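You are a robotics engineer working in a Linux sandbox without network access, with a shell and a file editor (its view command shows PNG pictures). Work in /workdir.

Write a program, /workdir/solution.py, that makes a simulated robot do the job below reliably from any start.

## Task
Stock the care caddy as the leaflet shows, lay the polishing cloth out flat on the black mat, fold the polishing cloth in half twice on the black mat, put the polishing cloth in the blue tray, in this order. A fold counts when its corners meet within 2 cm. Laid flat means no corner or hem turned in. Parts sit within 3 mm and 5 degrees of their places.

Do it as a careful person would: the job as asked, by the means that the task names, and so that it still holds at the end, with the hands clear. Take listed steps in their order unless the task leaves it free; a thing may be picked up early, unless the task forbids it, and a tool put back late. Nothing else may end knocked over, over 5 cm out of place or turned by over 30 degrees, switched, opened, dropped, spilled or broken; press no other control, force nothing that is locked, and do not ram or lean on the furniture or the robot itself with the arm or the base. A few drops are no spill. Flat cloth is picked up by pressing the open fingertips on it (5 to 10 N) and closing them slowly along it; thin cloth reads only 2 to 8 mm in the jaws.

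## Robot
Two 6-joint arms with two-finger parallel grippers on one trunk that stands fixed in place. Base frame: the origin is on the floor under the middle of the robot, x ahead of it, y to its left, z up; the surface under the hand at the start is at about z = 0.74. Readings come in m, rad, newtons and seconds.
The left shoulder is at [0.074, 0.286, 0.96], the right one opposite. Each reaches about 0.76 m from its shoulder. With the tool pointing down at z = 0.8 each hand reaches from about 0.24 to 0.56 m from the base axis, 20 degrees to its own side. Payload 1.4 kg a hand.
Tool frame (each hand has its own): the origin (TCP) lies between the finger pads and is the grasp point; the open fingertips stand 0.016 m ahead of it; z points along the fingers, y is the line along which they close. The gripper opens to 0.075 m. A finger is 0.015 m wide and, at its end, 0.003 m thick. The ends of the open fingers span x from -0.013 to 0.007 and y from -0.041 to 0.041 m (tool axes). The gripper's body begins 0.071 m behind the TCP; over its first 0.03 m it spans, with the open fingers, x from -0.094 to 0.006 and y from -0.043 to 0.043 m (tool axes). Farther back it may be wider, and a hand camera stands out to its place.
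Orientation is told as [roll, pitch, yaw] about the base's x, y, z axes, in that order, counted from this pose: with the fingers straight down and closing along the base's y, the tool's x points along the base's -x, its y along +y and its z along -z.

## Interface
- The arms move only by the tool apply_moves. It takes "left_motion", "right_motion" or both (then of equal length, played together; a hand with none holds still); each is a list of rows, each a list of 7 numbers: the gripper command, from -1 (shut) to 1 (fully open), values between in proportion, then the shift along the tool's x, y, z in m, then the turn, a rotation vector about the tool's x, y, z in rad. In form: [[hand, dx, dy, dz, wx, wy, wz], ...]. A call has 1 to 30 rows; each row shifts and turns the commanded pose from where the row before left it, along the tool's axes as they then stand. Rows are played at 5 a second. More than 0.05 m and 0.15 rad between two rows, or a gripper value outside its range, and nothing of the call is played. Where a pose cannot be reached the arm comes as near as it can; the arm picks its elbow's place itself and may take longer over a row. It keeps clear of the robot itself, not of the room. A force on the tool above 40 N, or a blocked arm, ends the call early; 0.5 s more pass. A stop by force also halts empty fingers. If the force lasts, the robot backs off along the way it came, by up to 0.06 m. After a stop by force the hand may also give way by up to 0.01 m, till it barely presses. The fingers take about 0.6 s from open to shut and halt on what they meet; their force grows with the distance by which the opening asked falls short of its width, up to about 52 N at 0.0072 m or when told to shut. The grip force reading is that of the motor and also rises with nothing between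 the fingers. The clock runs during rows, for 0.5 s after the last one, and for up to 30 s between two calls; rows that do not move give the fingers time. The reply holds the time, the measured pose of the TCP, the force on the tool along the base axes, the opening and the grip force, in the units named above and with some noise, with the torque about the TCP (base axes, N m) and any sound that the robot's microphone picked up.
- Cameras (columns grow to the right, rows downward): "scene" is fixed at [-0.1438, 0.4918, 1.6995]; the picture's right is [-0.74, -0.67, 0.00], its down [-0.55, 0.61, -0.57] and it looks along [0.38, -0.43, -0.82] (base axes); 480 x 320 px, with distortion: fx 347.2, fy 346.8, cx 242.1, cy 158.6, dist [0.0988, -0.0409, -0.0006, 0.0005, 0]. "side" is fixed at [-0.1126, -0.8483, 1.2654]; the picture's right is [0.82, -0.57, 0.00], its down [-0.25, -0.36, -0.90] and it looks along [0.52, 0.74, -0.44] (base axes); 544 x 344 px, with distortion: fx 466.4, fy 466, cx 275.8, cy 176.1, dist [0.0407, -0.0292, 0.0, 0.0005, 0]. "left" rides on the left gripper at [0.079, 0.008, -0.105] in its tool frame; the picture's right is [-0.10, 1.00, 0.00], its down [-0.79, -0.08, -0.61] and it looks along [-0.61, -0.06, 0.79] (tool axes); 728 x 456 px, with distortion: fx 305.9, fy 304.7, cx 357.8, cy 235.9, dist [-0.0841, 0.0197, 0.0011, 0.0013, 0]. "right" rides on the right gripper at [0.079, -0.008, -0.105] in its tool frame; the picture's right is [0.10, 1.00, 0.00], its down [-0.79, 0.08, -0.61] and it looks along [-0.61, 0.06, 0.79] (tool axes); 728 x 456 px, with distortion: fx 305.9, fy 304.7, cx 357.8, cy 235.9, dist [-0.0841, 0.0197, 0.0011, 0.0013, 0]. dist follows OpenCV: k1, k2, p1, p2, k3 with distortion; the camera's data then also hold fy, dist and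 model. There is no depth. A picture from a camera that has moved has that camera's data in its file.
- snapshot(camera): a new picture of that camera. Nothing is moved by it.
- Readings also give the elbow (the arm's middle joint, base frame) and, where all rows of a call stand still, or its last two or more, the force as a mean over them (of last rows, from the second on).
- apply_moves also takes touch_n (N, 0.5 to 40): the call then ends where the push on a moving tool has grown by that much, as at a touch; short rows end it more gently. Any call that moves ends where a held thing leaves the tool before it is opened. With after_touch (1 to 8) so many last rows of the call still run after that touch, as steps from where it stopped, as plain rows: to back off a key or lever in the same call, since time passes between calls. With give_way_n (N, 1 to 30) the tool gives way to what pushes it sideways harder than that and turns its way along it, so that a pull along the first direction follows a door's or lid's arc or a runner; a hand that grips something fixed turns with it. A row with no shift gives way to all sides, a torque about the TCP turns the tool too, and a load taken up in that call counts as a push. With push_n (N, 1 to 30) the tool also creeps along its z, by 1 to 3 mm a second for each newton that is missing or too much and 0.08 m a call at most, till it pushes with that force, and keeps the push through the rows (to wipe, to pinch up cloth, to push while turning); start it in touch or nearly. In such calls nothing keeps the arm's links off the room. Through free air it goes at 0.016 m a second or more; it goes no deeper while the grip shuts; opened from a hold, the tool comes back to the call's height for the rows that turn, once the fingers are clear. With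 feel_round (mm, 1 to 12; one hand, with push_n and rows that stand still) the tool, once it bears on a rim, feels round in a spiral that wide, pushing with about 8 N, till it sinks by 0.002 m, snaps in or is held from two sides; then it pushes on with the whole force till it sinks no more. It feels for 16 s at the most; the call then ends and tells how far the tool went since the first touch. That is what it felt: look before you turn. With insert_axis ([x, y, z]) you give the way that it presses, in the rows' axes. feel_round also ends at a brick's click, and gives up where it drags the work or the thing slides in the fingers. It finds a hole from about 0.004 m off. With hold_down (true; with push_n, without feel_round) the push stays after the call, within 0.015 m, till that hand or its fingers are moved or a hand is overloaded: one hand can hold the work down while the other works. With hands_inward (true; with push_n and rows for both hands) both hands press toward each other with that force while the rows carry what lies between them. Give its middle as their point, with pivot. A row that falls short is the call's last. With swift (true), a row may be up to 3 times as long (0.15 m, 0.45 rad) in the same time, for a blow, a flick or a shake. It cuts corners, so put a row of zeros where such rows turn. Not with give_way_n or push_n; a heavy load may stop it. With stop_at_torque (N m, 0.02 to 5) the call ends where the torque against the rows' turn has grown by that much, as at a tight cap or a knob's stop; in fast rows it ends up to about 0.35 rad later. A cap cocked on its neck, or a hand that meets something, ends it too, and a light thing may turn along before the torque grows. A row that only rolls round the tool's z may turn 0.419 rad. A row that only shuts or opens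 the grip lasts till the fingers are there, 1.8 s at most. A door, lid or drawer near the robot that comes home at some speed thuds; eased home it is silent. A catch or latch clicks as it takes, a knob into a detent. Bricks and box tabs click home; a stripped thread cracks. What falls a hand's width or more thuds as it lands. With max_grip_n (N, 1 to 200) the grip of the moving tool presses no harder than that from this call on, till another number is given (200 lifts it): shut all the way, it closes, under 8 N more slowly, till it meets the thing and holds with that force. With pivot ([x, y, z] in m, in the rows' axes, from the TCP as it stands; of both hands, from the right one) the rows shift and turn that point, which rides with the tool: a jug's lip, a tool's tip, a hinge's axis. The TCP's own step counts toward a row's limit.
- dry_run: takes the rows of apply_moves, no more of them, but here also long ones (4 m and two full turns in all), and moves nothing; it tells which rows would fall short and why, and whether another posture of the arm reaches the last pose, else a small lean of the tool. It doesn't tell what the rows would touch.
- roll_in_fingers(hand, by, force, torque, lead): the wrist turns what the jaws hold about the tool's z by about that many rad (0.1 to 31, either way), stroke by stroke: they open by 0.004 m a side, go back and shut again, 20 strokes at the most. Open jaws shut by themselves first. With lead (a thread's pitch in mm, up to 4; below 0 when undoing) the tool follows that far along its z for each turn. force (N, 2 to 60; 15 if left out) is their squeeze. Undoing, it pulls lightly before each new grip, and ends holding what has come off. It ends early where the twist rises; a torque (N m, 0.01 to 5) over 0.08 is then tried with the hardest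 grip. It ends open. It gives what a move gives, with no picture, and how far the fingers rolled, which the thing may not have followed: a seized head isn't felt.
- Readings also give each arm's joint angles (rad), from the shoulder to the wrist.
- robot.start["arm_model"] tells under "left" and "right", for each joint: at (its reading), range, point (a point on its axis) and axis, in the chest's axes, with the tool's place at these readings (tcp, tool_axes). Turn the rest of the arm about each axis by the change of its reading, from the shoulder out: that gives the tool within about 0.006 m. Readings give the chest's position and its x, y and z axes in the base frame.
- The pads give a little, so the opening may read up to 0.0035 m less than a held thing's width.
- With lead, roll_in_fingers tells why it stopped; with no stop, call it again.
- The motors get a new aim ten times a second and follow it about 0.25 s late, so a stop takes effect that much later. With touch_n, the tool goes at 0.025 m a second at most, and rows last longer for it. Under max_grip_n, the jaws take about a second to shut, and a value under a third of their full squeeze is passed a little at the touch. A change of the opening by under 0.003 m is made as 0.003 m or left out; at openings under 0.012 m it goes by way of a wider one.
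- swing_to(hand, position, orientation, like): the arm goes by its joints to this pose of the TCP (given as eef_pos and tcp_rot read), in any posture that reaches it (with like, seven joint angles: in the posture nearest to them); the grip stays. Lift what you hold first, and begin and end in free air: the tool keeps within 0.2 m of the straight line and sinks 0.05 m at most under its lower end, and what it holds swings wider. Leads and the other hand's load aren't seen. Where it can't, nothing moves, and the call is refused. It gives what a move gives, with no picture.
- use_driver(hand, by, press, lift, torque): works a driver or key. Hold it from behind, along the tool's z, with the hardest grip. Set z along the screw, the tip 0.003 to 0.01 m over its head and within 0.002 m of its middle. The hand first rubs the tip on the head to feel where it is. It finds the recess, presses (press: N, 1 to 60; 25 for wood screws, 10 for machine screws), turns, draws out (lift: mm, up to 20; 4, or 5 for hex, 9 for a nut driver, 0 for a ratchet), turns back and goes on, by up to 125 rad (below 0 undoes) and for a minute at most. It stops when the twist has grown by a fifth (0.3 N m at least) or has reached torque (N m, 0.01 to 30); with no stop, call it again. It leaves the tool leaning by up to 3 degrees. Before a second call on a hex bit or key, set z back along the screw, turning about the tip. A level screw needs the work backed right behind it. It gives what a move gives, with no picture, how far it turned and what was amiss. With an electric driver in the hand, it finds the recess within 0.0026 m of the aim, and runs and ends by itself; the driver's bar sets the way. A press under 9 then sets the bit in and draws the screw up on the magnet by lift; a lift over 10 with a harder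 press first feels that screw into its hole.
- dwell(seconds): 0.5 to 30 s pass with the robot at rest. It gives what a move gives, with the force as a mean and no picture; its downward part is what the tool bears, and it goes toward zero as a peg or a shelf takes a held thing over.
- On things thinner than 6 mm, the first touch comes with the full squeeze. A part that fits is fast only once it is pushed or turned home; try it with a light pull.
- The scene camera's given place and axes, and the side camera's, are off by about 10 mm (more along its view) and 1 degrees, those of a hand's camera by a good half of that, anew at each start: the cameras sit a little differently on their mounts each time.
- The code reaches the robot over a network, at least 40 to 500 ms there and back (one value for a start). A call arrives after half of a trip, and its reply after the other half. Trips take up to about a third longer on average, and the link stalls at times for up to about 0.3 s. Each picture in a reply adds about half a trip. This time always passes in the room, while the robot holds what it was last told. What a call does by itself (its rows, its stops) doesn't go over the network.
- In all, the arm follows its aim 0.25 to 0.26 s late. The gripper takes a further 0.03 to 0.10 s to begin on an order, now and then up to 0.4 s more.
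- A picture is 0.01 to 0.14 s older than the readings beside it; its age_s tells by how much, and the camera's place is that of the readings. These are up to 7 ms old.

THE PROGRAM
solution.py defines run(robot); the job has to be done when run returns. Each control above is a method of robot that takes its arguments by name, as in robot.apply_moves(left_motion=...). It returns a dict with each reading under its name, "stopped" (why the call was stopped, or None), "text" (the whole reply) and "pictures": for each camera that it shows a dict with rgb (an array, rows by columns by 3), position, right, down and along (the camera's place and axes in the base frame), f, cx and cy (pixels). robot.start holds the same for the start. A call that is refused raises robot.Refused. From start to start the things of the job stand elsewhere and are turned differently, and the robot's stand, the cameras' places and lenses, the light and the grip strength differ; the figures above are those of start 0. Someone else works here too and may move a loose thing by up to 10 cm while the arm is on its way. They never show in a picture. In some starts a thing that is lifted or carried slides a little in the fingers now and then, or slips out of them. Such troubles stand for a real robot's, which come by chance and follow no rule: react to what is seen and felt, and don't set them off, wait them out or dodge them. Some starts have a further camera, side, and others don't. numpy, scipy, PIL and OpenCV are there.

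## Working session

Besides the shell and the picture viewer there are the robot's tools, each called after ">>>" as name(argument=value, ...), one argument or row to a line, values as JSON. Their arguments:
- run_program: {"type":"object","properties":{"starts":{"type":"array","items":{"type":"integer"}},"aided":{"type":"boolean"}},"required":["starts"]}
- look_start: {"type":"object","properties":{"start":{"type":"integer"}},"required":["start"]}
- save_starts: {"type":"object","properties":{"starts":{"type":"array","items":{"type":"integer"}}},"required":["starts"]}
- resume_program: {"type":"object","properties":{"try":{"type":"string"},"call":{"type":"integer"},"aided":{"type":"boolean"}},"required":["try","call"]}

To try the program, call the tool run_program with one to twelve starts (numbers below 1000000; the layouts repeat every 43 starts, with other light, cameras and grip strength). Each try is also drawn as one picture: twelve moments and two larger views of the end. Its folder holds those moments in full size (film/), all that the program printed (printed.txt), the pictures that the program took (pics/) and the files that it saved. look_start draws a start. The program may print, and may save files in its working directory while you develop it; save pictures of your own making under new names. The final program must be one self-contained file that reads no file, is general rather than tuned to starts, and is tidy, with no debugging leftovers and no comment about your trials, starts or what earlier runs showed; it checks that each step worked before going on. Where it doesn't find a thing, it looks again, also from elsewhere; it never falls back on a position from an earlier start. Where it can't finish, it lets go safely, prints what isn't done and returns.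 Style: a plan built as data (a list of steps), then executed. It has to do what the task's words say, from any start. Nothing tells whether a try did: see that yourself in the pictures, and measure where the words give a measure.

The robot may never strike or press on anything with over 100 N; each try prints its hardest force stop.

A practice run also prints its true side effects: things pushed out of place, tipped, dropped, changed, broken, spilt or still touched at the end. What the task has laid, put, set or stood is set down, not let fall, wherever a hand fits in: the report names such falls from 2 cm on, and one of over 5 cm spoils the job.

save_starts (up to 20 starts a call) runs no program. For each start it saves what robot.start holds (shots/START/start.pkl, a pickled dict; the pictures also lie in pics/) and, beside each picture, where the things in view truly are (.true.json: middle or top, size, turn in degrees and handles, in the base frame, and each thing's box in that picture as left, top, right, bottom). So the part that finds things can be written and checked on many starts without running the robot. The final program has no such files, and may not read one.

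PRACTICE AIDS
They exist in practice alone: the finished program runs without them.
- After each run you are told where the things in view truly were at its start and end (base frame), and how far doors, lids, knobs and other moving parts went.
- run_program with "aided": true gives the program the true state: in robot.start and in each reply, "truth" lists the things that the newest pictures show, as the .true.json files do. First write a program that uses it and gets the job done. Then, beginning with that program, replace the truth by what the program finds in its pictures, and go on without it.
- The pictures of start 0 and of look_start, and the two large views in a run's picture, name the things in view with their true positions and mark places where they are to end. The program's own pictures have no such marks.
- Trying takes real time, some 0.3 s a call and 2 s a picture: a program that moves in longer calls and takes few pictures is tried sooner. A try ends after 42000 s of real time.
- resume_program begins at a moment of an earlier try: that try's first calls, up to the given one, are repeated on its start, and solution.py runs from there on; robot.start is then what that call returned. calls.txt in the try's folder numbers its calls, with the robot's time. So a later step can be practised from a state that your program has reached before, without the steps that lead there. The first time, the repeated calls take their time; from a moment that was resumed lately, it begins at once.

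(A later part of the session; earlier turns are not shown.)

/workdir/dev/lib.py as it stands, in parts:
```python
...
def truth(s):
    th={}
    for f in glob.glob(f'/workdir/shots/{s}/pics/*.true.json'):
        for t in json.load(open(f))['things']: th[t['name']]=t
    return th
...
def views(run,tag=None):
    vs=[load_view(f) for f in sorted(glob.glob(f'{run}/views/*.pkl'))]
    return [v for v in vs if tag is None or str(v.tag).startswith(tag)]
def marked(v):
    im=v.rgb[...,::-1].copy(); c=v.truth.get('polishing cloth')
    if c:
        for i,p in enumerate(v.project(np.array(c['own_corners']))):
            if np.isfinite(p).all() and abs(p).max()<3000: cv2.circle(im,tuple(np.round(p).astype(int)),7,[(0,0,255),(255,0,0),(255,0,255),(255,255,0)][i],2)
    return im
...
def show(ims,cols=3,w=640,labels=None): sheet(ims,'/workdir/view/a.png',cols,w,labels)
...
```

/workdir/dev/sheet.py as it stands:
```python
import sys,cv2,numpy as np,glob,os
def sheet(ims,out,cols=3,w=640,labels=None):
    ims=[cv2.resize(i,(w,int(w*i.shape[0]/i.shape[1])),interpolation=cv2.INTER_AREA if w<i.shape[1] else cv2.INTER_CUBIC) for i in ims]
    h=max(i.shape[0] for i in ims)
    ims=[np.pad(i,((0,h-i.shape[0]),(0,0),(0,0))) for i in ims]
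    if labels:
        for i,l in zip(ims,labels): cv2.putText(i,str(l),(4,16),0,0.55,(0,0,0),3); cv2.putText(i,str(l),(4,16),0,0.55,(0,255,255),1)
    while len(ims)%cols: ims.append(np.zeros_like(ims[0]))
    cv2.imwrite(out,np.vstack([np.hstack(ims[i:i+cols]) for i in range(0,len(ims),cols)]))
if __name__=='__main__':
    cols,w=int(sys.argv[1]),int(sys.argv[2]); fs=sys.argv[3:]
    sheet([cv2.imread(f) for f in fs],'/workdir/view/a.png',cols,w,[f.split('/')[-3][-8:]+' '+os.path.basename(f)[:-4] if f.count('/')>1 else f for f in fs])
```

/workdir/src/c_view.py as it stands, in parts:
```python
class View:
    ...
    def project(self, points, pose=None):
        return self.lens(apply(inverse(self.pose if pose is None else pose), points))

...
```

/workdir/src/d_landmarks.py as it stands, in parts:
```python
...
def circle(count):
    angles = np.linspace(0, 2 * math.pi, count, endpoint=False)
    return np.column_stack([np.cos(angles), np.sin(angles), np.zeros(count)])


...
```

```bash
cd /workdir && for s in 22 23; do echo "== $s"; grep -E "STATE S|act|MISHAP|blunt [0-9-]" runs/162_start$s/log.txt | cut -c1-260 | head -70; done
```

```text
== 22
[19 t34.3 r71] STATE S0 open 0.2 area 0.0165 
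[20 t34.3 r74]   act drape 0.03 ['1']
[36 t71.0 r278] STATE S1 open 0.29 area 0.0230 
[37 t71.0 r283]   act hang 0.36 ['-', '3', 0.24]
[60 t117.0 r609] STATE S2 open 0.29 area 0.0238 
[61 t117.0 r612]   act drape 0.01 ['3']
[78 t159.6 r809] STATE S3 open 0.43 area 0.0335 
[79 t159.6 r815]   act hang 0.31 ['-', '3', 0.3]
[101 t204.1 r1091] STATE S4 open 0.73 area 0.0611 sides [291,243,181,276] fill 0.794 dent 65 yaw -21 off [51,4] miss [14,10,-19,34] blunt [3,5,6,25] true [4,13,71,48] z [5,1,1,1]
[102 t204.1 r1097]   act hang 0.62 ['2', '3', 0.24]
[135 t266.5 r1447] STATE S5 open 0.82 area 0.0672 sides [241,225,301,275] fill 0.835 dent 68 yaw -3 off [-5,5] miss [1,-5,36,4] blunt [2,16,10,5] true [-5,22,50,-4] z [3,10,18,10]
[138 t266.5 r1456]   act hang 0.34 ['-', '2', 0.24]
[161 t314.3 r1699] STATE S6 open 0.91 area 0.0749 sides [268,260,275,294] fill 0.929 dent 10 yaw 5 off [28,-12] miss [15,3,2,5] blunt [4,4,6,2] true [8,9,13,-4] z [10,1,17,4]
[161 t314.3 r1699]   act tauten ()
[192 t359.4 r1851] STATE S7 open 0.96 area 0.0788 sides [283,270,281,288] fill 0.954 dent 8 yaw 0 off [6,-4] miss [10,10,1,0] blunt [4,4,4,3] true [3,14,11,-9] z [10,2,14,1]
[192 t359.4 r1851]   act turn_out (np.int64(1),)
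[195 t366.5 r1860]    blunt 2.0
[198 t371.8 r1869] STATE S8 open 0.96 area 0.0786 sides [282,271,281,288] fill 0.953 dent 7 yaw 0 off [6,-4] miss [10,10,1,0] blunt [4,4,4,3] true [3,13,11,-9] z [10,2,14,1]
[198 t371.8 r1869]   act turn_out (np.int64(0),)
[201 t378.7 r1878]    blunt 1.3
[204 t384.0 r1889] STATE S9 open 0.96 area 0.0784 sides [281,270,281,287] fill 0.953 dent 7 yaw 0 off [5,-4] miss [10,10,1,-1] blunt [4,4,4,2] true [3,13,11,-9] z [10,2,14,1]
[204 t384.0 r1889]   act tauten ()
[235 t428.4 r2037] STATE S10 open 0.97 area 0.0796 sides [283,269,284,292] fill 0.965 dent 8 yaw 1 off [2,-4] miss [10,10,1,2] blunt [5,4,4,3] true [3,15,10,-7] z [10,1,13,1]
[236 t428.4 r2043]   act hang 0.61 ['0', '1', 0.24]
[258 t488.5 r2363] STATE S11 open 0.9 area 0.0748 sides [277,265,263,296] fill 0.913 dent 14 yaw -5 off [19,10] miss [0,5,13,21] blunt [2,5,8,9] true [-7,16,24,13] z [5,17,1,16]
[258 t488.5 r2363]   act tauten ()
[289 t533.7 r2530] STATE S12 open 0.91 area 0.0760 sides [275,269,278,278] fill 0.892 dent 8 yaw -0 off [7,3] miss [-7,2,7,8] blunt [2,6,8,7] true [-13,12,21,-1] z [2,14,14,14]
[289 t533.7 r2530]   act turn_out (np.int64(2),)
[292 t540.1 r2539]    blunt 8.0
[310 t563.1 r2633]    blunt 4.0
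[313 t567.6 r2642] STATE S13 open 0.97 area 0.0802 sides [278,284,286,282] fill 0.946 dent 7 yaw 1 off [28,26] miss [-4,1,19,7] blunt [2,6,5,8] true [-9,11,24,-2] z [2,14,1,15]
[313 t567.6 r2642]   act turn_out (np.int64(3),)
[316 t574.5 r2650]    blunt 2.5
[319 t579.9 r2663] STATE S14 open 0.97 area 0.0803 sides [279,284,286,282] fill 0.948 dent 8 yaw 1 off [29,26] miss [-4,1,19,6] blunt [2,6,6,8] true [-10,12,24,-2] z [2,14,1,15]
[319 t579.9 r2663]   act turn_out (np.int64(1),)
[322 t586.8 r2674]    blunt 4.3
[325 t592.3 r2684] STATE S15 open 0.97 area 0.0803 sides [279,284,287,282] fill 0.948 dent 8 yaw 1 off [28,26] miss [-4,1,21,6] blunt [2,6,8,8] true [-9,11,25,-2] z [2,14,1,15]
[325 t592.3 r2684]   act scrape ('left',)
[347 t631.7 r2808] STATE S16 open 0.98 area 0.0799 sides [273,288,280,285] fill 0.956 dent 3 yaw 5 off [38,25] miss [-3,0,15,6] blunt [2,5,16,8] true [-8,11,27,-4] z [2,10,21,15]
[347 t631.7 r2808]   act tauten ()
[378 t678.3 r2980] STATE S17 open 0.96 area 0.0788 sides [276,282,283,278] fill 0.931 dent 2 yaw 1 off [14,11] miss [-6,0,16,3] blunt [2,5,19,5] true [-11,10,30,-6] z [2,12,20,12]
[381 t678.3 r2986]   act hang 0.77 ['3', '2', 0.24]
[403 t726.1 r3232] STATE S18 open 0.93 area 0.0758 sides [275,284,271,270] fill 0.931 dent 4 yaw -2 off [0,-5] miss [0,7,12,3] blunt [2,4,12,5] true [-8,17,25,-8] z [8,13,21,12]
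[403 t726.1 r3232]   act turn_out (np.int64(2),)
[406 t732.2 r3240]    blunt 11.7
[427 t759.2 r3327]    blunt 1.8
[430 t763.9 r3336] STATE S19 open 0.93 area 0.0768 sides [274,287,274,270] fill 0.934 dent 4 yaw -2 off [1,-4] miss [1,7,2,3] blunt [2,4,4,5] true [-7,17,13,-8] z [8,14,15,13]
[430 t763.9 r3336]   act tauten ()
[459 t806.0 r3482] STATE S20 open 0.98 area 0.0807 sides [281,287,282,280] fill 0.963 dent 7 yaw -0 off [0,0] miss [-3,3,2,3] blunt [2,3,5,4] true [-10,12,12,-8] z [5,13,15,12]
[482 t846.0 r3686]   act hang 0.5 ['-', '-', 0.24]
[513 t906.3 r4056] STATE S22 open 0.5 area 0.0401 
== 23
[21 t28.9 r62] STATE S0 open 0.26 area 0.0206 
[22 t28.9 r64]   act drape 0.01 ['-']
[39 t65.0 r321] STATE S1 open 0.25 area 0.0192 
[40 t65.0 r325]   act hang 0.18 ['-', '3', 0.24]
[64 t105.8 r630] STATE S2 open 0.26 area 0.0208 
[71 t105.8 r640]   act hang 0.06 ['-', '3', 0.24]
[93 t138.7 r873] STATE S3 open 0.25 area 0.0193 
[94 t138.7 r876]   act hang 0.12 ['-', '3', 0.24]
[118 t175.8 r1137] STATE S4 open 0.43 area 0.0344 
[119 t175.8 r1140]   act hang 0.49 ['2', '3', 0.24]
[141 t207.8 r1311] STATE S5 open 0.68 area 0.0568 
[142 t207.8 r1322]   act hang 0.41 ['-', '2', 0.3]
[167 t254.9 r1548] STATE S6 open 0.59 area 0.0496 
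[168 t254.9 r1551]   act hang 0.26 ['-', '2', 0.3]
[193 t287.2 r1751] STATE S7 open 0.69 area 0.0569 
[194 t287.2 r1754]   act hang 0.84 ['2', '1', 0.24]
[217 t325.2 r1958] STATE S8 open 0.92 area 0.0750 sides [250,277,286,284] fill 0.894 dent 6 yaw 2 off [3,0] miss [11,-8,3,11] blunt [14,1,4,3] true [32,-10,-8,14] z [1,10,1,2]
[217 t325.2 r1958]   act tauten ()
[248 t354.4 r2076] STATE S9 open 0.95 area 0.0785 sides [269,279,283,287] fill 0.940 dent 3 yaw -1 off [-4,-5] miss [16,-6,1,6] blunt [13,3,2,3] true [38,-8,-11,9] z [1,4,2,2]
[248 t354.4 r2076]   act turn_out (np.int64(0),)
[251 t359.1 r2083]    blunt 15.9
[273 t382.2 r2161]    blunt 20.2
[295 t405.1 r2242]    blunt 18.5
[298 t409.4 r2252] STATE S10 open 0.96 area 0.0808 sides [277,284,287,287] fill 0.958 dent 2 yaw -2 off [-31,-31] miss [20,-5,3,3] blunt [19,3,3,3] true [44,-7,-8,5] z [1,3,2,2]
[298 t409.4 r2252]   act scrape ('right',)
[318 t437.2 r2345] STATE S11 open 0.97 area 0.0802 sides [270,284,287,290] fill 0.956 dent 3 yaw -1 off [-25,-20] miss [19,-6,3,5] blunt [20,3,3,3] true [44,-8,-6,8] z [1,3,2,2]
[318 t437.2 r2345]   act turn_out (np.int64(0),)
[321 t441.9 r2353]    blunt 19.4
[321 t441.9 r2353] MISHAP the hands cannot get at the cloth there 
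[324 t446.2 r2361] STATE S12 open 0.97 area 0.0803 sides [271,284,286,290] fill 0.958 dent 2 yaw -1 off [-25,-20] miss [19,-5,2,5] blunt [20,3,3,3] true [44,-7,-6,8] z [1,3,2,2]
[324 t446.2 r2361]   act scrape ('right',)
[347 t476.3 r2480] STATE S13 open 0.96 area 0.0803 sides [271,284,287,290] fill 0.956 dent 3 yaw -1 off [-21,-24] miss [20,-5,3,5] blunt [21,4,3,4] true [43,-8,-6,8] z [1,3,2,2]
[347 t476.3 r2480]   act tauten ()
[378 t505.2 r2591] STATE S14 open 0.97 area 0.0811 sides [278,287,286,286] fill 0.959 dent 2 yaw -4 off [-15,-8] miss [18,-2,2,2] blunt [18,4,4,3] true [43,-4,-8,5] z [1,2,1,2]
[379 t505.2 r2596]   act hang 0.49 ['1', '0', 0.24]
[401 t540.5 r2772] STATE S15 open 0.95 area 0.0792 sides [285,287,280,274] fill 0.939 dent 6 yaw 1 off [9,4] miss [2,5,4,13] blunt [3,5,3,15] true [11,3,-2,30] z [2,1,9,1]
[401 t540.5 r2772]   act turn_out (np.int64(3),)
[404 t545.4 r2783]    blunt 17.3
[423 t571.3 r2859]    blunt 20.1
[443 t598.0 r2944] MISHAP the cloth is not where it was seen 
[446 t602.4 r2954] STATE S16 open 0.97 area 0.0821 sides [284,284,285,290] fill 0.931 dent 6 yaw 1 off [-28,41] miss [0,3,-1,16] blunt [1,4,2,19] true [9,-1,-7,42] z [2,2,5,1]
[446 t602.4 r2954]   act scrape ('left',)
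[468 t630.3 r3037] STATE S17 open 0.96 area 0.0806 sides [284,286,280,286] fill 0.953 dent 5 yaw 2 off [-28,-16] miss [3,5,2,18] blunt [2,5,4,19] true [10,2,-4,38] z [2,2,9,1]
[468 t630.3 r3037]   act tauten ()
[498 t658.3 r3140] STATE S18 open 0.93 area 0.0772 sides [276,274,278,278] fill 0.915 dent 4 yaw -0 off [-11,4] miss [0,-4,-2,17] blunt [3,4,3,20] true [7,-8,-10,35] z [5,1,6,1]
[498 t658.3 r3140]   act turn_out (np.int64(3),)
[501 t663.2 r3147]    blunt 21.5
[522 t683.8 r3226]    blunt 21.4
[522 t683.8 r3226] MISHAP the hands cannot get at the cloth there 
[525 t688.2 r3235] STATE S19 open 0.97 area 0.0812 sides [282,279,286,288] fill 0.921 dent 5 yaw -3 off [-40,36] miss [0,-1,-2,16] blunt [3,4,4,15] true [8,-5,-8,42] z [4,1,7,1]
[525 t688.2 r3235]   act scrape ('left',)
[548 t717.2 r3330] STATE S20 open 0.97 area 0.0809 sides [283,285,281,285] fill 0.958 dent 3 yaw -0 off [-40,-16] miss [2,0,1,7] blunt [3,5,5,6] true [10,-4,-6,10] z [4,1,7,1]
[548 t717.2 r3330]   act tauten ()
[551 t717.2 r3332] MISHAP the hands cannot get at the cloth there 
[554 t719.2 r3335] STATE S21 open 0.97 area 0.0809 sides [282,285,280,285] fill 0.959 dent 3 yaw -0 off [-40,-16] miss [2,0,1,7] blunt [2,4,4,6] true [10,-3,-6,10] z [4,1,7,1]
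[555 t719.2 r3340]   act hang 0.65 ['0', '3', 0.24]
[576 t758.7 r3517] STATE S22 open 0.32 area 0.0254 
[577 t758.7 r3522]   act hang 0.33 ['-', '-', 0.24]
[600 t794.1 r3745] STATE S23 open 0.57 area 0.0486 
```

```bash
cd /workdir && for r in 160_start5 161_start5 162_start7 162_start31; do echo "== $r"; grep -E "STATE [FGT]|ST |inside|near |held" runs/$r/log.txt | cut -c1-300 | tail -14; done
```

```text
== 160_start5
[149 t273.9 r9] STATE Fr open 0.52 area 0.0424 sides [146,290,143,290] fill 0.986 dent 1 yaw -0 box [147,292] mat 1 MEET {21:9,30:2} z [7,1,3,9] xy [[53,-148],[63,137],[54,137],[52,-149]]
[156 t286.4 r41]    ST touched 0:[73,-148,7] 1:[83,137,1] 2:[74,137,3] 3:[72,-149,9] z 5 w [0] top 13 F [-0.  1.  3.]
[160 t290.9 r66]    ST set back 0:[76,-149,8] 1:[85,132,1] 2:[77,133,3] 3:[75,-149,9] z 64 w [0] top 13 F [ 0. -1. -1.]
[192 t334.0 r207]    ST pressed 0:[-15,-143,7] 1:[-4,141,1] 2:[-12,142,3] 3:[-16,-144,9] z 6 w [379] top 13 F [-1.  1.  4.]
[196 t340.0 r252]    ST far 0:[-1,-129,7] 1:[19,120,1] 2:[14,120,3] 3:[-1,-127,8] z 26 w [21] top 36 F [-2.  2. -0.]
[197 t340.0 r259]    held ['left'] end 146 drawn 8
[200 t347.0 r305]    near [26,1,3] edge -17 ends 287 far ends [-137,-136] hand [115,-14,13]
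[210 t361.2 r451]    ST pinched 0:[101,-145,6] 1:[135,97,1] 2:[130,98,3] 3:[103,-142,7] z 13 w [27] top 32 F [ 0. -1. -2.]
[212 t364.5 r493]    ST lay3 0:[108,-52,49] 1:[109,-25,37] 2:[96,-15,38] 3:[121,-58,65] z 173 w [27] top 188 F [ 0.  0. -1.]
[214 t369.3 r536]    ST lay9 0:[121,-132,8] 1:[113,-135,2] 2:[115,-123,1] 3:[124,-129,10] z 16 w [27] top 28 F [-2. -2.  0.]
[220 t379.9 r574] STATE Gr open 0.27 area 0.0216 sides [152,147,144,141] fill 0.948 dent 2 yaw -0 box [154,148] mat 1 at [[2,-2,9],[-4,-6,2],[-1,7,1],[4,2,11]] MAX 14 xy 13
== 161_start5
[175 t314.6 r140]    ST pressed 0:[-20,-148,7] 1:[-2,137,1] 2:[-10,137,3] 3:[-21,-148,9] z 6 w [384] top 13 F [-2.  2.  4.]
[179 t320.2 r178]    ST far 0:[5,-130,7] 1:[17,117,1] 2:[12,118,3] 3:[6,-128,8] z 29 w [21] top 38 F [-1.  1. -1.]
[180 t320.2 r183]    held ['left'] end 148 drawn 12 true [38,39]
[183 t327.3 r227]    near [34,1,3] edge -17 ends 286 far ends [-133,-130] hand [112,-7,15]
[190 t343.7 r366]    ST pinched 0:[114,-134,5] 1:[125,106,1] 2:[120,106,3] 3:[115,-131,7] z 16 w [27] top 34 F [ 0. -1. -2.]
[192 t347.1 r391]    ST lay3 0:[114,-35,50] 1:[116,-15,43] 2:[102,8,44] 3:[125,-49,70] z 174 w [27] top 190 F [-0. -2.  0.]
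[194 t352.0 r426]    ST lay9 0:[120,-133,4] 1:[113,-132,1] 2:[121,-113,1] 3:[122,-126,6] z 15 w [27] top 31 F [-0. -2.  2.]
[201 t366.5 r469] STATE Gr open 0.27 area 0.0212 sides [142,151,147,141] fill 0.956 dent 2 yaw -1 box [149,149] mat 1 at [[-2,-6,7],[-3,-8,1],[5,13,3],[1,2,9]] MAX 22 xy 22
[208 t382.1 r492]    ST before 0:[47,-159,7] 1:[46,-160,1] 2:[54,-140,3] 3:[50,-151,9] z 24 w [447] top 21 F [-1.  0.  0.]
[210 t384.6 r502]    ST under 0:[50,-130,7] 1:[49,-131,1] 2:[57,-111,3] 3:[53,-123,9] z 22 w [447] top 22 F [-1.  1.  1.]
[213 t389.1 r530]    ST shut 0:[45,-132,7] 1:[44,-133,1] 2:[53,-113,3] 3:[48,-125,9] z 7 w [24] top 21 F [-1.  1.  2.]
[215 t393.3 r561]    ST rim 0:[65,-107,11] 1:[64,-109,3] 2:[70,-89,3] 3:[67,-95,13] z 56 w [24] top 73 F [ 1. -1. -0.]
[217 t396.8 r593]    ST in 0:[53,-138,7] 1:[52,-139,1] 2:[59,-121,2] 3:[57,-127,11] z 20 w [24] top 32 F [0. 0. 0.]
[223 t410.5 r671] STATE Tr open 0.27 area 0.0215 sides [143,149,146,145] fill 0.967 dent 2 yaw 1 box [148,150] mat 0 at [[-2,-7,7],[-3,-8,1],[4,10,2],[2,4,11]] MAX 19 xy 19 tray [76,80] mid [0,-4] top 0.768
== 162_start7
[179 t276.4 r1349]    ST pinched 0:[-119,137,10] 1:[-127,-144,1] 2:[125,-149,5] 3:[128,139,3] z 20 w [23,23] top 30 F [0. 0. 0.]
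[181 t283.3 r1402]    ST lay9 0:[129,136,1] 1:[127,-149,1] 2:[128,-148,9] 3:[130,139,9] z 12 w [21,23] top 22 F [ 0. -1.  0.]
[187 t290.9 r1430] STATE F8 open 0.53 area 0.0429 sides [147,287,146,293] fill 0.985 dent 2 yaw -0 box [149,293] mat 1 MEET {21:8,30:9} z [1,1,9,10] xy [[69,136],[69,-149],[70,-148],[71,139]]
[194 t300.4 r1476]    inside 92 F [-2.8  1.8  6.5] tilt -1
[198 t309.5 r1568]    ST far 0:[29,119,1] 1:[24,-128,1] 2:[26,-127,5] 3:[31,121,9] z 17 w [23] top 26 F [ 1. -1. -1.]
[199 t309.5 r1572]    held ['left'] end 147 drawn 9 true [37,38]
[202 t315.1 r1616]    near [32,-5,3] edge -18 ends 289 far ends [-135,-132] hand [108,-6,14]
[211 t326.9 r1732]    ST pinched 0:[134,108,1] 1:[128,-127,1] 2:[128,-129,7] 3:[135,111,9] z 16 w [30] top 29 F [ 1.  0. -0.]
[213 t329.6 r1756]    ST lay3 0:[59,-21,39] 1:[77,-24,59] 2:[74,-43,58] 3:[58,-8,35] z 171 w [30,21] top 183 F [-1. -1. -0.]
[215 t334.3 r1795]    ST lay9 0:[54,-132,4] 1:[68,-128,1] 2:[69,-133,6] 3:[48,-131,1] z 15 w [30,21] top 31 F [-1. -2.  3.]
[221 t347.6 r1872] STATE G9 open 0.26 area 0.0215 sides [155,141,145,143] fill 0.957 dent 2 yaw -5 box [156,144] mat 1 at [[-4,-3,4],[7,4,5],[6,0,11],[-9,-1,1]] MAX 17 xy 16
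[252 t411.6 r2245]    note apply_moves {} {'stopped': 'stopped in row 3 (left hand): the held thing left the tool; the commanded pose is now the measured one', 'stopped in row 3 (left hand)': 'the held thing left the tool; the commanded pose is now the measured one'}
== 162_start31
[222 t308.1 r1486]    ST pinched 0:[-121,-128,1] 1:[127,-140,2] 2:[138,144,4] 3:[-115,152,2] z 16 w [22,22] top 29 F [-0. -0. -1.]
[224 t314.3 r1533]    ST lay9 0:[130,-136,5] 1:[133,-134,7] 2:[128,149,5] 3:[127,149,1] z 18 w [22,22] top 33 F [-0. -1.  0.]
[230 t321.6 r1565] STATE F8 open 0.52 area 0.0424 sides [144,289,146,290] fill 0.957 dent 6 yaw 0 box [146,303] mat 1 MEET {10:3,32:4} z [6,7,5,1] xy [[74,-137],[76,-134],[72,148],[72,149]]
[237 t330.3 r1606]    inside 93 F [-1.5  0.6  4.3] tilt -1
[241 t334.7 r1643]    ST far 0:[21,-119,6] 1:[24,-115,6] 2:[29,130,6] 3:[26,135,2] z 16 w [22] top 26 F [ 0. -2. -0.]
[242 t334.7 r1645]    held ['left'] end 145 drawn 55 true [32,38]
[245 t340.2 r1692]    near [27,2,3] edge -20 ends 304 far ends [-135,-132] hand [112,-5,15]
[253 t350.0 r1794]    ST pinched 0:[121,-129,5] 1:[123,-122,5] 2:[138,117,5] 3:[137,119,1] z 16 w [19] top 27 F [ 1. -0. -1.]
[255 t352.9 r1825]    ST lay3 0:[66,-20,42] 1:[72,-24,56] 2:[56,27,39] 3:[59,15,36] z 173 w [19,22] top 186 F [-2. -3. -1.]
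[257 t358.0 r1870]    ST lay9 0:[72,-126,6] 1:[75,-115,6] 2:[67,-114,1] 3:[62,-117,2] z 16 w [19,22] top 29 F [-2. -2.  1.]
[263 t366.5 r1906] STATE G9 open 0.27 area 0.0212 sides [155,142,140,147] fill 0.937 dent 7 yaw -10 box [154,147] mat 1 at [[2,-8,7],[7,1,7],[-2,4,1],[-7,2,2]] MAX 14 xy 13
```

```bash
cd /workdir && ls runs/161_start5/views | tail -30; cat dev/t1.py; cat dev/hooks.py | head -80
```

```text
148_left.pkl
149_right.pkl
159_left.pkl
162_left.pkl
164_left.pkl
166_left.pkl
168_left.pkl
170_left.pkl
172_left.pkl
175_left.pkl
176_right.pkl
179_left.pkl
180_right.pkl
183_right.pkl
190_right.pkl
192_right.pkl
194_right.pkl
200_left.pkl
201_right.pkl
203_left.pkl
205_left.pkl
208_left.pkl
210_left.pkl
213_left.pkl
215_left.pkl
217_left.pkl
221_left.pkl
223_left.pkl
from lib import *
ims=[];labs=[]
tags=sys.argv[1].split(',')
for r in sys.argv[2:]:
    vs=sorted(views(f'runs/{r}',''),key=lambda v:int(v.name.split('_')[0]))
    for v in vs:
        if str(v.tag)[3:] in tags and str(v.tag).startswith('st'):
            ims.append(marked(v)[::-1,::-1].copy()); labs.append(r+' '+v.name+v.tag)
show(ims,int(os.environ.get('C',4)),int(os.environ.get('W',480)),labs)

# ---------------- development hooks ----------------
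import pickle, time, os, sys, traceback
np.set_printoptions(precision=3, suppress=True, linewidth=200)
_LOG = open('log.txt', 'w')
_STATE = dict(calls=0, truth={}, t0=time.time(), shots=0, t=0, label='G', was='')
def say(*a):
    print(f"[{_STATE['calls']} t{_STATE['t']} r{time.time()-_STATE['t0']:.0f}]", *a, file=_LOG, flush=True)
def TR(name='polishing cloth'):
    return _STATE['truth'].get(name)
class Spy:
    def __init__(self, robot):
        self._r = robot; self.start = robot.start; self.Refused = robot.Refused
        _STATE['truth'].update({t['name']: t for t in robot.start.get('truth', [])})
    def __getattr__(self, name):
        f = getattr(self._r, name)
        def call(**kw):
            r = f(**kw); _STATE['calls'] += 1; _STATE['t'] = r.get('t', _STATE['t'])
            _STATE['truth'].update({t['name']: t for t in r.get('truth', [])})
            odd = {k: v for k, v in r.items() if k not in ('text', 'truth', 'pictures', 't', 'taken') and not k.startswith(('left_', 'right_', 'chest')) and 'joints allow' not in k and k != 'stops so far' and v is not None}
            if odd and name != 'dry_run': say('   note', name, {k: v for k, v in kw.items() if 'motion' not in k}, str(odd)[:330])
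            if name == 'dry_run' and 'short' in r['text']: print(_STATE['calls'], 'DRY', {k: v for k, v in odd.items()}, file=_CALLS, flush=True)
            return r
        return call
    def __getstate__(self): return dict(start=self.start)
    def __setstate__(self, d): self.__dict__.update(d); self._r = None
_look = Cell.look
def _spy_look(self, side, *a, **k):
    v = _look(self, side, *a, **k); _STATE['shots'] += 1
    os.makedirs('views', exist_ok=True)
    v.name = f"{_STATE['calls']:03d}_{side}"
    d = {k: x for k, x in v.__dict__.items() if k not in ('images', 'hidden', 'rgb')}
    d['png'] = cv2.imencode('.png', v.rgb)[1]; d['hid'] = np.packbits(v.hidden); d['truth'] = dict(_STATE['truth']); d['tag'] = _STATE.get('tag')
    d['tools'] = {s: self.pose(s) for s in SIDES}; d['widths'] = {s: self.hands[s].width for s in SIDES}; d['mat'] = None if self.mat is None else self.mat.place
    pickle.dump(d, open(f'views/{v.name}.pkl', 'wb'))
    return v
Cell.look = _spy_look
def tag(t): _STATE['tag'] = t
_CALLS = open('calls.log', 'w')
_take = Rig.take
def _spy_take(self, reply):
    r = _take(self, reply); c = _STATE.get('cell')
    if c: print(_STATE['calls'], _STATE['t'], sys._getframe(2).f_code.co_name, *[f"{s[0]} tips {((c.tips(s) - MAT_Z*UP)*1000).round().astype(int).tolist()} aim {((h.aim - h.pose)[:3, 3]*1000).round().astype(int).tolist()} F {h.force.round(1).tolist()} w {h.width*1000:.1f} tilt {c.pose(s)[2, 1]*1000:.0f} |".replace(', ', ',') for s, h in self.hands.items()], file=_CALLS, flush=True)
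    return r
Rig.take = _spy_take
_cell = Cell.__init__
def _spy_cell(self, robot): _cell(self, robot); _STATE['cell'] = self
Cell.__init__ = _spy_cell
```

```bash
cd /workdir && cat > dev/t3.py <<'E'
from lib import *
import pickle
ims=[];labs=[]
for a in sys.argv[1:]:
    r,n=a.split(':')
    v=[v for v in views(f'runs/{r}','') if v.name.startswith(n)][0]
    k=np.array(v.truth['polishing cloth']['own_corners']); p=v.project(k); m=p.mean(0).astype(int); R=int(os.environ.get('R',50))
    im=cv2.copyMakeBorder(v.rgb,R,R,R,R,cv2.BORDER_CONSTANT)[m[1]:m[1]+2*R,m[0]:m[0]+2*R]
    im=cv2.resize(im,None,fx=4,fy=4,interpolation=cv2.INTER_CUBIC)
    for i,q in enumerate(p): cv2.circle(im,tuple(((q-m+R+.5)*4).astype(int)),2,(255,0,0),-1)
    ims.append(im); labs.append(a)
show(ims,4,400,labs)
E
./py dev/t3.py 161_start5:201 161_start5:200 161_start5:221 161_start5:223 162_start7:221 162_start7:220 162_start31:263 162_start31:262
```

```text
(no output)
```

View /workdir/view/a.png

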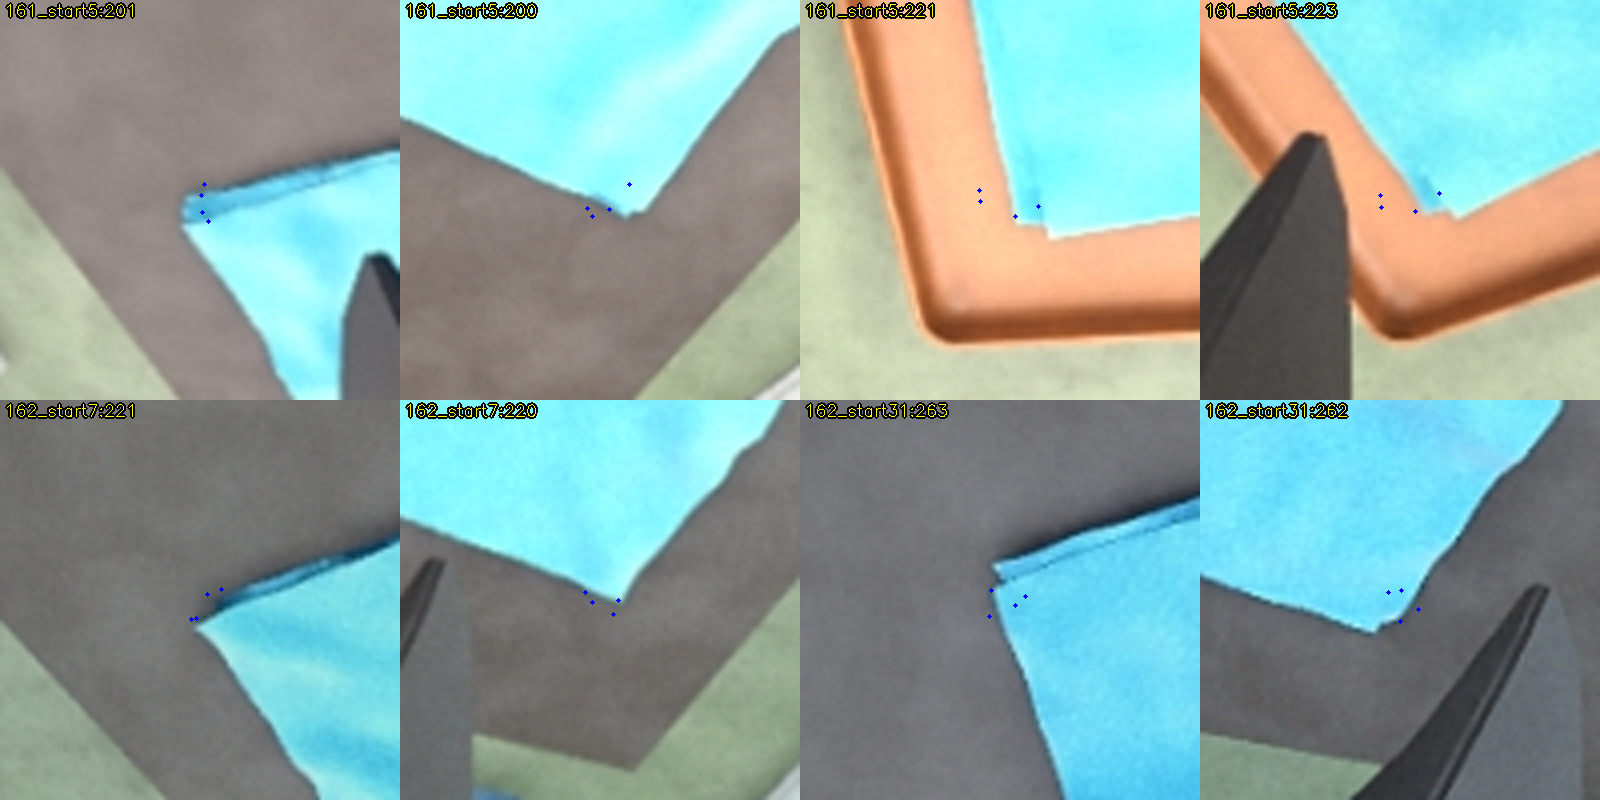

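```bash
cd /workdir && for s in 10 8 6; do echo "== $s"; grep -E "STATE S|act|MISHAP|no plan" runs/162_start$s/log.txt | cut -c1-130 | awk '/no plan/{n++; next} {if(n) printf("   (%d no plan)\n", n); n=0; print}' | head -90; done
```

```text
== 10
[19 t25.5 r57] STATE S0 open 0.24 area 0.0199 
[20 t25.5 r60]   act drape 0.04 ['2']
[37 t62.9 r319] STATE S1 open 0.26 area 0.0197 
[38 t62.9 r323]   act hang 0.27 ['-', '3', 0.24]
[61 t103.8 r605] STATE S2 open 0.46 area 0.0368 
[62 t103.8 r609]   act hang 0.54 ['0', '3', 0.24]
[64 t108.4 r614] MISHAP the cloth is not where it was seen 
[67 t111.5 r622] STATE S3 open 0.46 area 0.0369 
[68 t111.5 r625]   act hang 0.12 ['0', '3', 0.24]
[70 t116.1 r629] MISHAP the cloth is not where it was seen 
[73 t119.2 r636] STATE S4 open 0.46 area 0.0369 
[74 t119.2 r639]   act hang 0.04 ['3', '-', 0.3]
[77 t128.8 r651] MISHAP the cloth is not where it was seen 
[81 t136.9 r666] STATE S5 open 0.46 area 0.0368 
[82 t136.9 r671]   act drape 0.03 ['-']
[99 t172.7 r892] STATE S6 open 0.34 area 0.0268 
[100 t172.7 r898]   act drape 0.39 ['-']
[115 t202.5 r1049] STATE S7 open 0.44 area 0.0354 
[116 t202.5 r1053]   act hang 0.59 ['-', '-', 0.24]
[137 t235.5 r1285] STATE S8 open 0.46 area 0.0379 
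[138 t235.5 r1288]   act drape 0.44 ['0']
[156 t268.0 r1441] STATE S9 open 0.38 area 0.0297 
[157 t268.0 r1446]   act drape 0.55 ['0']
[175 t302.0 r1569] STATE S10 open 0.39 area 0.0304 
[176 t302.0 r1573]   act drape 0.67 ['0']
[192 t338.8 r1713] STATE S11 open 0.38 area 0.0307 
[193 t338.8 r1718]   act drape 0.57 ['0']
[208 t369.5 r1818] STATE S12 open 0.38 area 0.0302 
[209 t369.5 r1821]   act drape 0.55 ['0']
[227 t402.5 r1916] STATE S13 open 0.38 area 0.0294 
[228 t402.5 r1922]   act drape 0.65 ['0']
[244 t435.1 r2029] STATE S14 open 0.44 area 0.0345 
[245 t435.1 r2033]   act drape 0.56 ['0']
[263 t468.3 r2146] STATE S15 open 0.5 area 0.0397 
[264 t468.3 r2151]   act drape 0.55 ['0']
[281 t501.0 r2261] STATE S16 open 0.35 area 0.0267 
[282 t501.0 r2263]   act drape 0.53 ['2']
[298 t536.0 r2395] STATE S17 open 0.41 area 0.0329 
[299 t536.0 r2399]   act drape 0.59 ['2']
[317 t579.7 r2582] STATE S18 open 0.4 area 0.0322 
[318 t579.7 r2586]   act drape 0.65 ['2']
[335 t612.0 r2693] STATE S19 open 0.4 area 0.0314 
[337 t612.0 r2696]   act hang 0.72 ['-', '2', 0.24]
[359 t644.2 r2900] STATE S20 open 0.82 area 0.0687 sides [266,348,261,188] fill 0.828 dent 105 yaw -10 off [-13,-23] miss [-38,48,
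   (1 no plan)
[360 t644.2 r2906]   act hang 0.17 ['2', '-', 0.24]
[362 t649.7 r2910] MISHAP the cloth is not where it was seen 
[365 t652.6 r2917] STATE S21 open 0.82 area 0.0686 sides [265,351,262,184] fill 0.826 dent 100 yaw -9 off [-12,-24] miss [-38,47,3
[366 t652.6 r2920]   act hang 0.47 ['0', '-', 0.24]
[388 t693.2 r3125] STATE S22 open 0.9 area 0.0757 sides [282,265,288,269] fill 0.920 dent 7 yaw -5 off [-17,25] miss [8,19,-7,19] 
[388 t693.2 r3125]   act tauten ()
[405 t710.9 r3185] MISHAP the cloth is not where it was seen 
[408 t713.8 r3192] STATE S23 open 0.85 area 0.0704 sides [268,256,280,253] fill 0.896 dent 6 yaw -4 off [-13,24] miss [1,5,-11,15]
[408 t713.8 r3192]   act scrape ('left',)
[431 t745.4 r3293] STATE S24 open 0.94 area 0.0785 sides [282,280,276,283] fill 0.947 dent 4 yaw -0 off [-7,-14] miss [7,5,4,7] bl
[452 t777.3 r3457]   act hang 0.29 ['0+', '3+', 0.24]
[479 t815.7 r3654] STATE S26 open 0.49 area 0.0413 
[480 t815.7 r3656]   act hang 0.63 ['0', '3', 0.24]
[500 t845.9 r3804] STATE S27 open 0.66 area 0.0541 
== 8
[19 t23.2 r50] STATE S0 open 0.18 area 0.0156 
[20 t23.2 r53]   act drape 0.01 ['-']
[37 t54.0 r269] STATE S1 open 0.23 area 0.0176 
   (3 no plan)
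[55 t54.0 r295]   act hang 0.08 ['2', '-', 0.24]
[75 t98.8 r586] STATE S2 open 0.29 area 0.0221 
[76 t98.8 r590]   act hang 0.17 ['1', '3', 0.24]
[102 t141.7 r884] STATE S3 open 0.28 area 0.0220 
[103 t141.7 r888]   act hang 0.55 ['0+', '-', 0.24]
[105 t146.5 r894] MISHAP the cloth is not where it was seen 
[108 t149.7 r901] STATE S4 open 0.28 area 0.0222 
[110 t149.7 r905]   act hang 0.24 ['-', '1', 0.3]
[112 t156.4 r913] MISHAP the cloth is not where it was seen 
[115 t161.3 r923] STATE S5 open 0.28 area 0.0221 
[116 t161.3 r928]   act drape 0.11 ['1']
[132 t196.2 r1110] STATE S6 open 0.43 area 0.0349 
[133 t196.2 r1114]   act hang 0.41 ['1', '-', 0.24]
[155 t240.8 r1430] STATE S7 open 0.7 area 0.0568 
[156 t240.8 r1434]   act hang 0.62 ['2', '3', 0.24]
[178 t280.7 r1646] STATE S8 open 0.93 area 0.0754 sides [275,268,272,284] fill 0.930 dent 4 yaw -0 off [7,6] miss [9,-3,1,1] blunt
[178 t280.7 r1646]   act tauten ()
[207 t307.7 r1753] STATE S9 open 0.98 area 0.0809 sides [283,283,282,287] fill 0.965 dent 5 yaw -0 off [4,-1] miss [5,-2,5,-1] blu
   (1 no plan)
[260 t384.5 r2251]   act drape 0.07 ['2']
[277 t418.5 r2416] STATE S12 open 0.5 area 0.0395 
[278 t418.5 r2421]   act hang 0.34 ['2', '0', 0.3]
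[303 t462.4 r2669] STATE S13 open 0.63 area 0.0513 
[304 t462.4 r2674]   act hang 0.72 ['2', '3', 0.24]
[327 t501.6 r2894] STATE S14 open 0.91 area 0.0744 sides [268,262,283,284] fill 0.927 dent 12 yaw 6 off [6,-7] miss [24,-7,4,13] b
[327 t501.6 r2894]   act tauten ()
[358 t530.9 r3013] STATE S15 open 0.95 area 0.0783 sides [280,275,279,283] fill 0.919 dent 4 yaw 0 off [2,2] miss [20,-3,-1,-5] bl
[358 t530.9 r3013]   act turn_out (np.int64(0),)
[401 t568.1 r3142] MISHAP the cloth is not where it was seen 
[404 t572.4 r3150] STATE S16 open 0.99 area 0.0791 sides [282,276,280,285] fill 0.947 dent 3 yaw 0 off [-40,-36] miss [21,-6,1,-2]
[404 t572.4 r3150]   act scrape ('right',)
[422 t598.8 r3240] STATE S17 open 0.98 area 0.0789 sides [274,275,281,289] fill 0.934 dent 4 yaw -2 off [-34,-23] miss [9,-5,2,-3]
[422 t598.8 r3240]   act turn_out (np.int64(0),)
[428 t607.9 r3255] STATE S18 open 0.98 area 0.0791 sides [275,277,281,289] fill 0.937 dent 5 yaw -2 off [-34,-24] miss [8,-2,0,-3]
[428 t607.9 r3255]   act tauten ()
[459 t637.0 r3357] STATE S19 open 0.96 area 0.0789 sides [281,275,278,285] fill 0.936 dent 3 yaw -0 off [-5,-1] miss [7,-5,1,-5] b
== 6
[21 t29.2 r75] STATE S0 open 0.22 area 0.0188 
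[22 t29.2 r78]   act drape 0.03 ['-']
[39 t61.7 r265] STATE S1 open 0.37 area 0.0294 
[40 t61.7 r269]   act hang 0.4 ['1', '0', 0.24]
[62 t98.4 r495] STATE S2 open 0.36 area 0.0286 
   (2 no plan)
[69 t98.4 r512]   act drape 0.09 ['-']
[85 t132.8 r665] STATE S3 open 0.39 area 0.0307 
   (1 no plan)
[88 t132.8 r674]   act hang 0.46 ['-', '-', 0.24]
[111 t170.1 r864] STATE S4 open 0.44 area 0.0351 
   (1 no plan)
[112 t170.1 r873]   act hang 0.26 ['1', '-', 0.3]
[136 t212.5 r1182] STATE S5 open 0.56 area 0.0466 
[137 t212.5 r1186]   act hang 0.35 ['1', '2', 0.24]
[160 t255.1 r1434] STATE S6 open 0.63 area 0.0521 
[161 t255.1 r1439]   act hang 0.4 ['-', '1', 0.24]
[184 t295.8 r1740] STATE S7 open 0.65 area 0.0544 
[185 t295.8 r1745]   act hang 0.34 ['1', '2', 0.24]
[207 t338.4 r1953] STATE S8 open 0.73 area 0.0601 sides [291,197,255,254] fill 0.884 dent 40 yaw 1 off [-11,-21] miss [10,22,-6,14
[208 t338.4 r1957]   act hang 0.42 ['2', '3', 0.24]
[229 t374.4 r2129] MISHAP the cloth did not come up in the fingers 
[236 t388.2 r2167] STATE S9 open 0.72 area 0.0592 
[237 t388.2 r2173]   act hang 0.27 ['-', '-', 0.24]
[259 t423.3 r2405] STATE S10 open 0.72 area 0.0606 sides [201,256,248,290] fill 0.848 dent 12 yaw 4 off [44,-13] miss [19,9,0,12] 
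   (1 no plan)
[261 t423.3 r2415]   act hang 0.58 ['3', '2', 0.24]
[282 t460.2 r2653] STATE S11 open 0.8 area 0.0659 sides [235,277,249,270] fill 0.923 dent 8 yaw -5 off [-17,-4] miss [7,14,4,4] bl
[283 t460.2 r2657]   act hang 0.67 ['0', '-', 0.24]
[306 t503.4 r2927] STATE S12 open 0.79 area 0.0649 sides [216,279,252,273] fill 0.864 dent 22 yaw 4 off [21,-9] miss [5,0,0,12] bl
[307 t503.4 r2931]   act hang 0.63 ['3', '2', 0.24]
[329 t539.1 r3145] STATE S13 open 0.93 area 0.0772 sides [275,290,284,270] fill 0.949 dent 7 yaw -6 off [-3,-20] miss [10,7,21,13]
[329 t539.1 r3145]   act turn_out (np.int64(2),)
[356 t565.7 r3238] STATE S14 open 0.94 area 0.0783 sides [274,292,287,270] fill 0.952 dent 7 yaw -6 off [-2,-19] miss [11,6,7,12] 
[356 t565.7 r3238]   act turn_out (np.int64(0),)
[383 t593.4 r3332] STATE S15 open 0.96 area 0.0795 sides [277,286,285,279] fill 0.966 dent 4 yaw -6 off [-3,-20] miss [5,2,8,10] b
[383 t593.4 r3332]   act turn_out (np.int64(3),)
[389 t602.2 r3346] STATE S16 open 0.96 area 0.0795 sides [277,286,285,279] fill 0.968 dent 4 yaw -6 off [-3,-20] miss [5,2,8,11] b
[428 t664.3 r3731] MISHAP the cloth is not where it was seen 
```

```bash
cd /workdir && cat dev/lib.py | head -60; cat > dev/t4.py <<'E'
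from lib import *
ims=[];labs=[]
for a in sys.argv[1:]:
    r,n=a.split(':')
    v=[v for v in views(f'runs/{r}','') if int(v.name.split('_')[0])==int(n)][0]
    ims.append(marked(v)); labs.append(a+' '+v.name)
show(ims,int(os.environ.get('C',3)),int(os.environ.get('W',520)),labs)
E
./py dev/t4.py 162_start10:60 162_start10:61 162_start10:64 162_start10:77 162_start10:362 162_start8:105 162_start8:112 162_start8:101 162_start8:102
```

```text
import sys,pickle,glob,json,os
_ns={}
for f in sorted(glob.glob('/workdir/src/*.py')): exec(compile(open(f).read(),f,'exec'),globals())
sys.path.insert(0,'/workdir/dev')
from sheet import sheet
np.set_printoptions(precision=4,suppress=True,linewidth=160)
def start(s): return pickle.load(open(f'/workdir/shots/{s}/start.pkl','rb'))
def truth(s):
    th={}
    for f in glob.glob(f'/workdir/shots/{s}/pics/*.true.json'):
        for t in json.load(open(f))['things']: th[t['name']]=t
    return th
STARTS=sorted(int(x) for x in os.listdir('/workdir/shots'))
def zoom(im,x0,y0,x1,y1,k=3,step=20,gain=1.0):
    c=cv2.resize(np.clip(im[y0:y1,x0:x1]*gain,0,255).astype(np.uint8),None,fx=k,fy=k,interpolation=cv2.INTER_CUBIC)
    for x in range(-(-x0//step)*step,x1,step):
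        X=int((x-x0+.5)*k); cv2.line(c,(X,0),(X,8),(0,0,255)); cv2.putText(c,str(x),(X-12,20),0,0.38,(0,0,255))
        for y in range(-(-y0//step)*step,y1,step): cv2.circle(c,(X,int((y-y0+.5)*k)),1,(0,0,255),-1)
    for y in range(-(-y0//step)*step,y1,step):
        Y=int((y-y0+.5)*k); cv2.putText(c,str(y),(0,Y+4),0,0.38,(0,0,255))
    return c
def load_view(f):
    d=pickle.load(open(f,'rb')); v=View.__new__(View); v.__dict__.update(d); v.images={}
    v.rgb=cv2.imdecode(d['png'],1); v.hidden=np.unpackbits(d['hid'])[:v.height*v.width].reshape(v.height,v.width)>0
    return v
def views(run,tag=None):
    vs=[load_view(f) for f in sorted(glob.glob(f'{run}/views/*.pkl'))]
    return [v for v in vs if tag is None or str(v.tag).startswith(tag)]
def marked(v):
    im=v.rgb[...,::-1].copy(); c=v.truth.get('polishing cloth')
    if c:
        for i,p in enumerate(v.project(np.array(c['own_corners']))):
            if np.isfinite(p).all() and abs(p).max()<3000: cv2.circle(im,tuple(np.round(p).astype(int)),7,[(0,0,255),(255,0,0),(255,0,255),(255,255,0)][i],2)
    return im
def ortho(vs,centre,half=0.27,z=MAT_Z+0.003,step=0.001):
    g=level_grid([*centre[:2],0],(half,half),step,z); acc=np.zeros(g.shape,np.float32); best=np.full(g.shape[:2],-9.0)
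    for v in vs:
        px=v.project(g); ok=sample((~v.hidden).astype(np.float32),px)>.99
        d=g-v.pose[:3,3]; sc=np.where(ok,-np.linalg.norm(d[...,:2],axis=2),-9); up=sc>best
        acc[up]=sample(v.rgb,px)[up]; best=np.maximum(best,sc)
    return acc[...,::-1].astype(np.uint8).copy(),g
def drawtop(vs,centre,half=0.27,z=MAT_Z+0.003,tips=True):
    im,g=ortho(vs,centre,half,z); P=lambda p:(int(round((p[1]-g[0,0,1])/.001)),int(round((p[0]-g[0,0,0])/.001)))
    f=Footprint(vs,centre,half,z)
    if tips:
        for t in f.tips(): cv2.line(im,P(t.point),P(t.point-0.015*t.inward),(0,0,255),2)
    for i,p in enumerate(vs[0].truth['polishing cloth']['own_corners']): cv2.circle(im,P(p),6,[(0,0,255),(255,0,0),(255,0,255),(255,255,0)][i],2)
    return im[::-1,::-1].copy()
def show(ims,cols=3,w=640,labels=None): sheet(ims,'/workdir/view/a.png',cols,w,labels)
class Still:
    Refused=RuntimeError
    def __init__(s,n): s.start=start(n)
def cell_at(n,mat=None):
    c=Cell(Still(n)); m=truth(n)['black mat']['top'] if mat is None else mat; c.mat=Mat([m[0],m[1],0]); return c
def virtual(c,side,pose,width,otherpose=None):
    v=View(c.rig.robot.start['pictures'][side]); v.pose=pose@c.arms[side].mount(); v.hidden=gripper_mask(v,c.arms[side].finger_mount,width)
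    if otherpose is not None: v.hide_balls(*c.balls(SIDES[1-SIDES.index(side)],otherpose,width))
    return v
```

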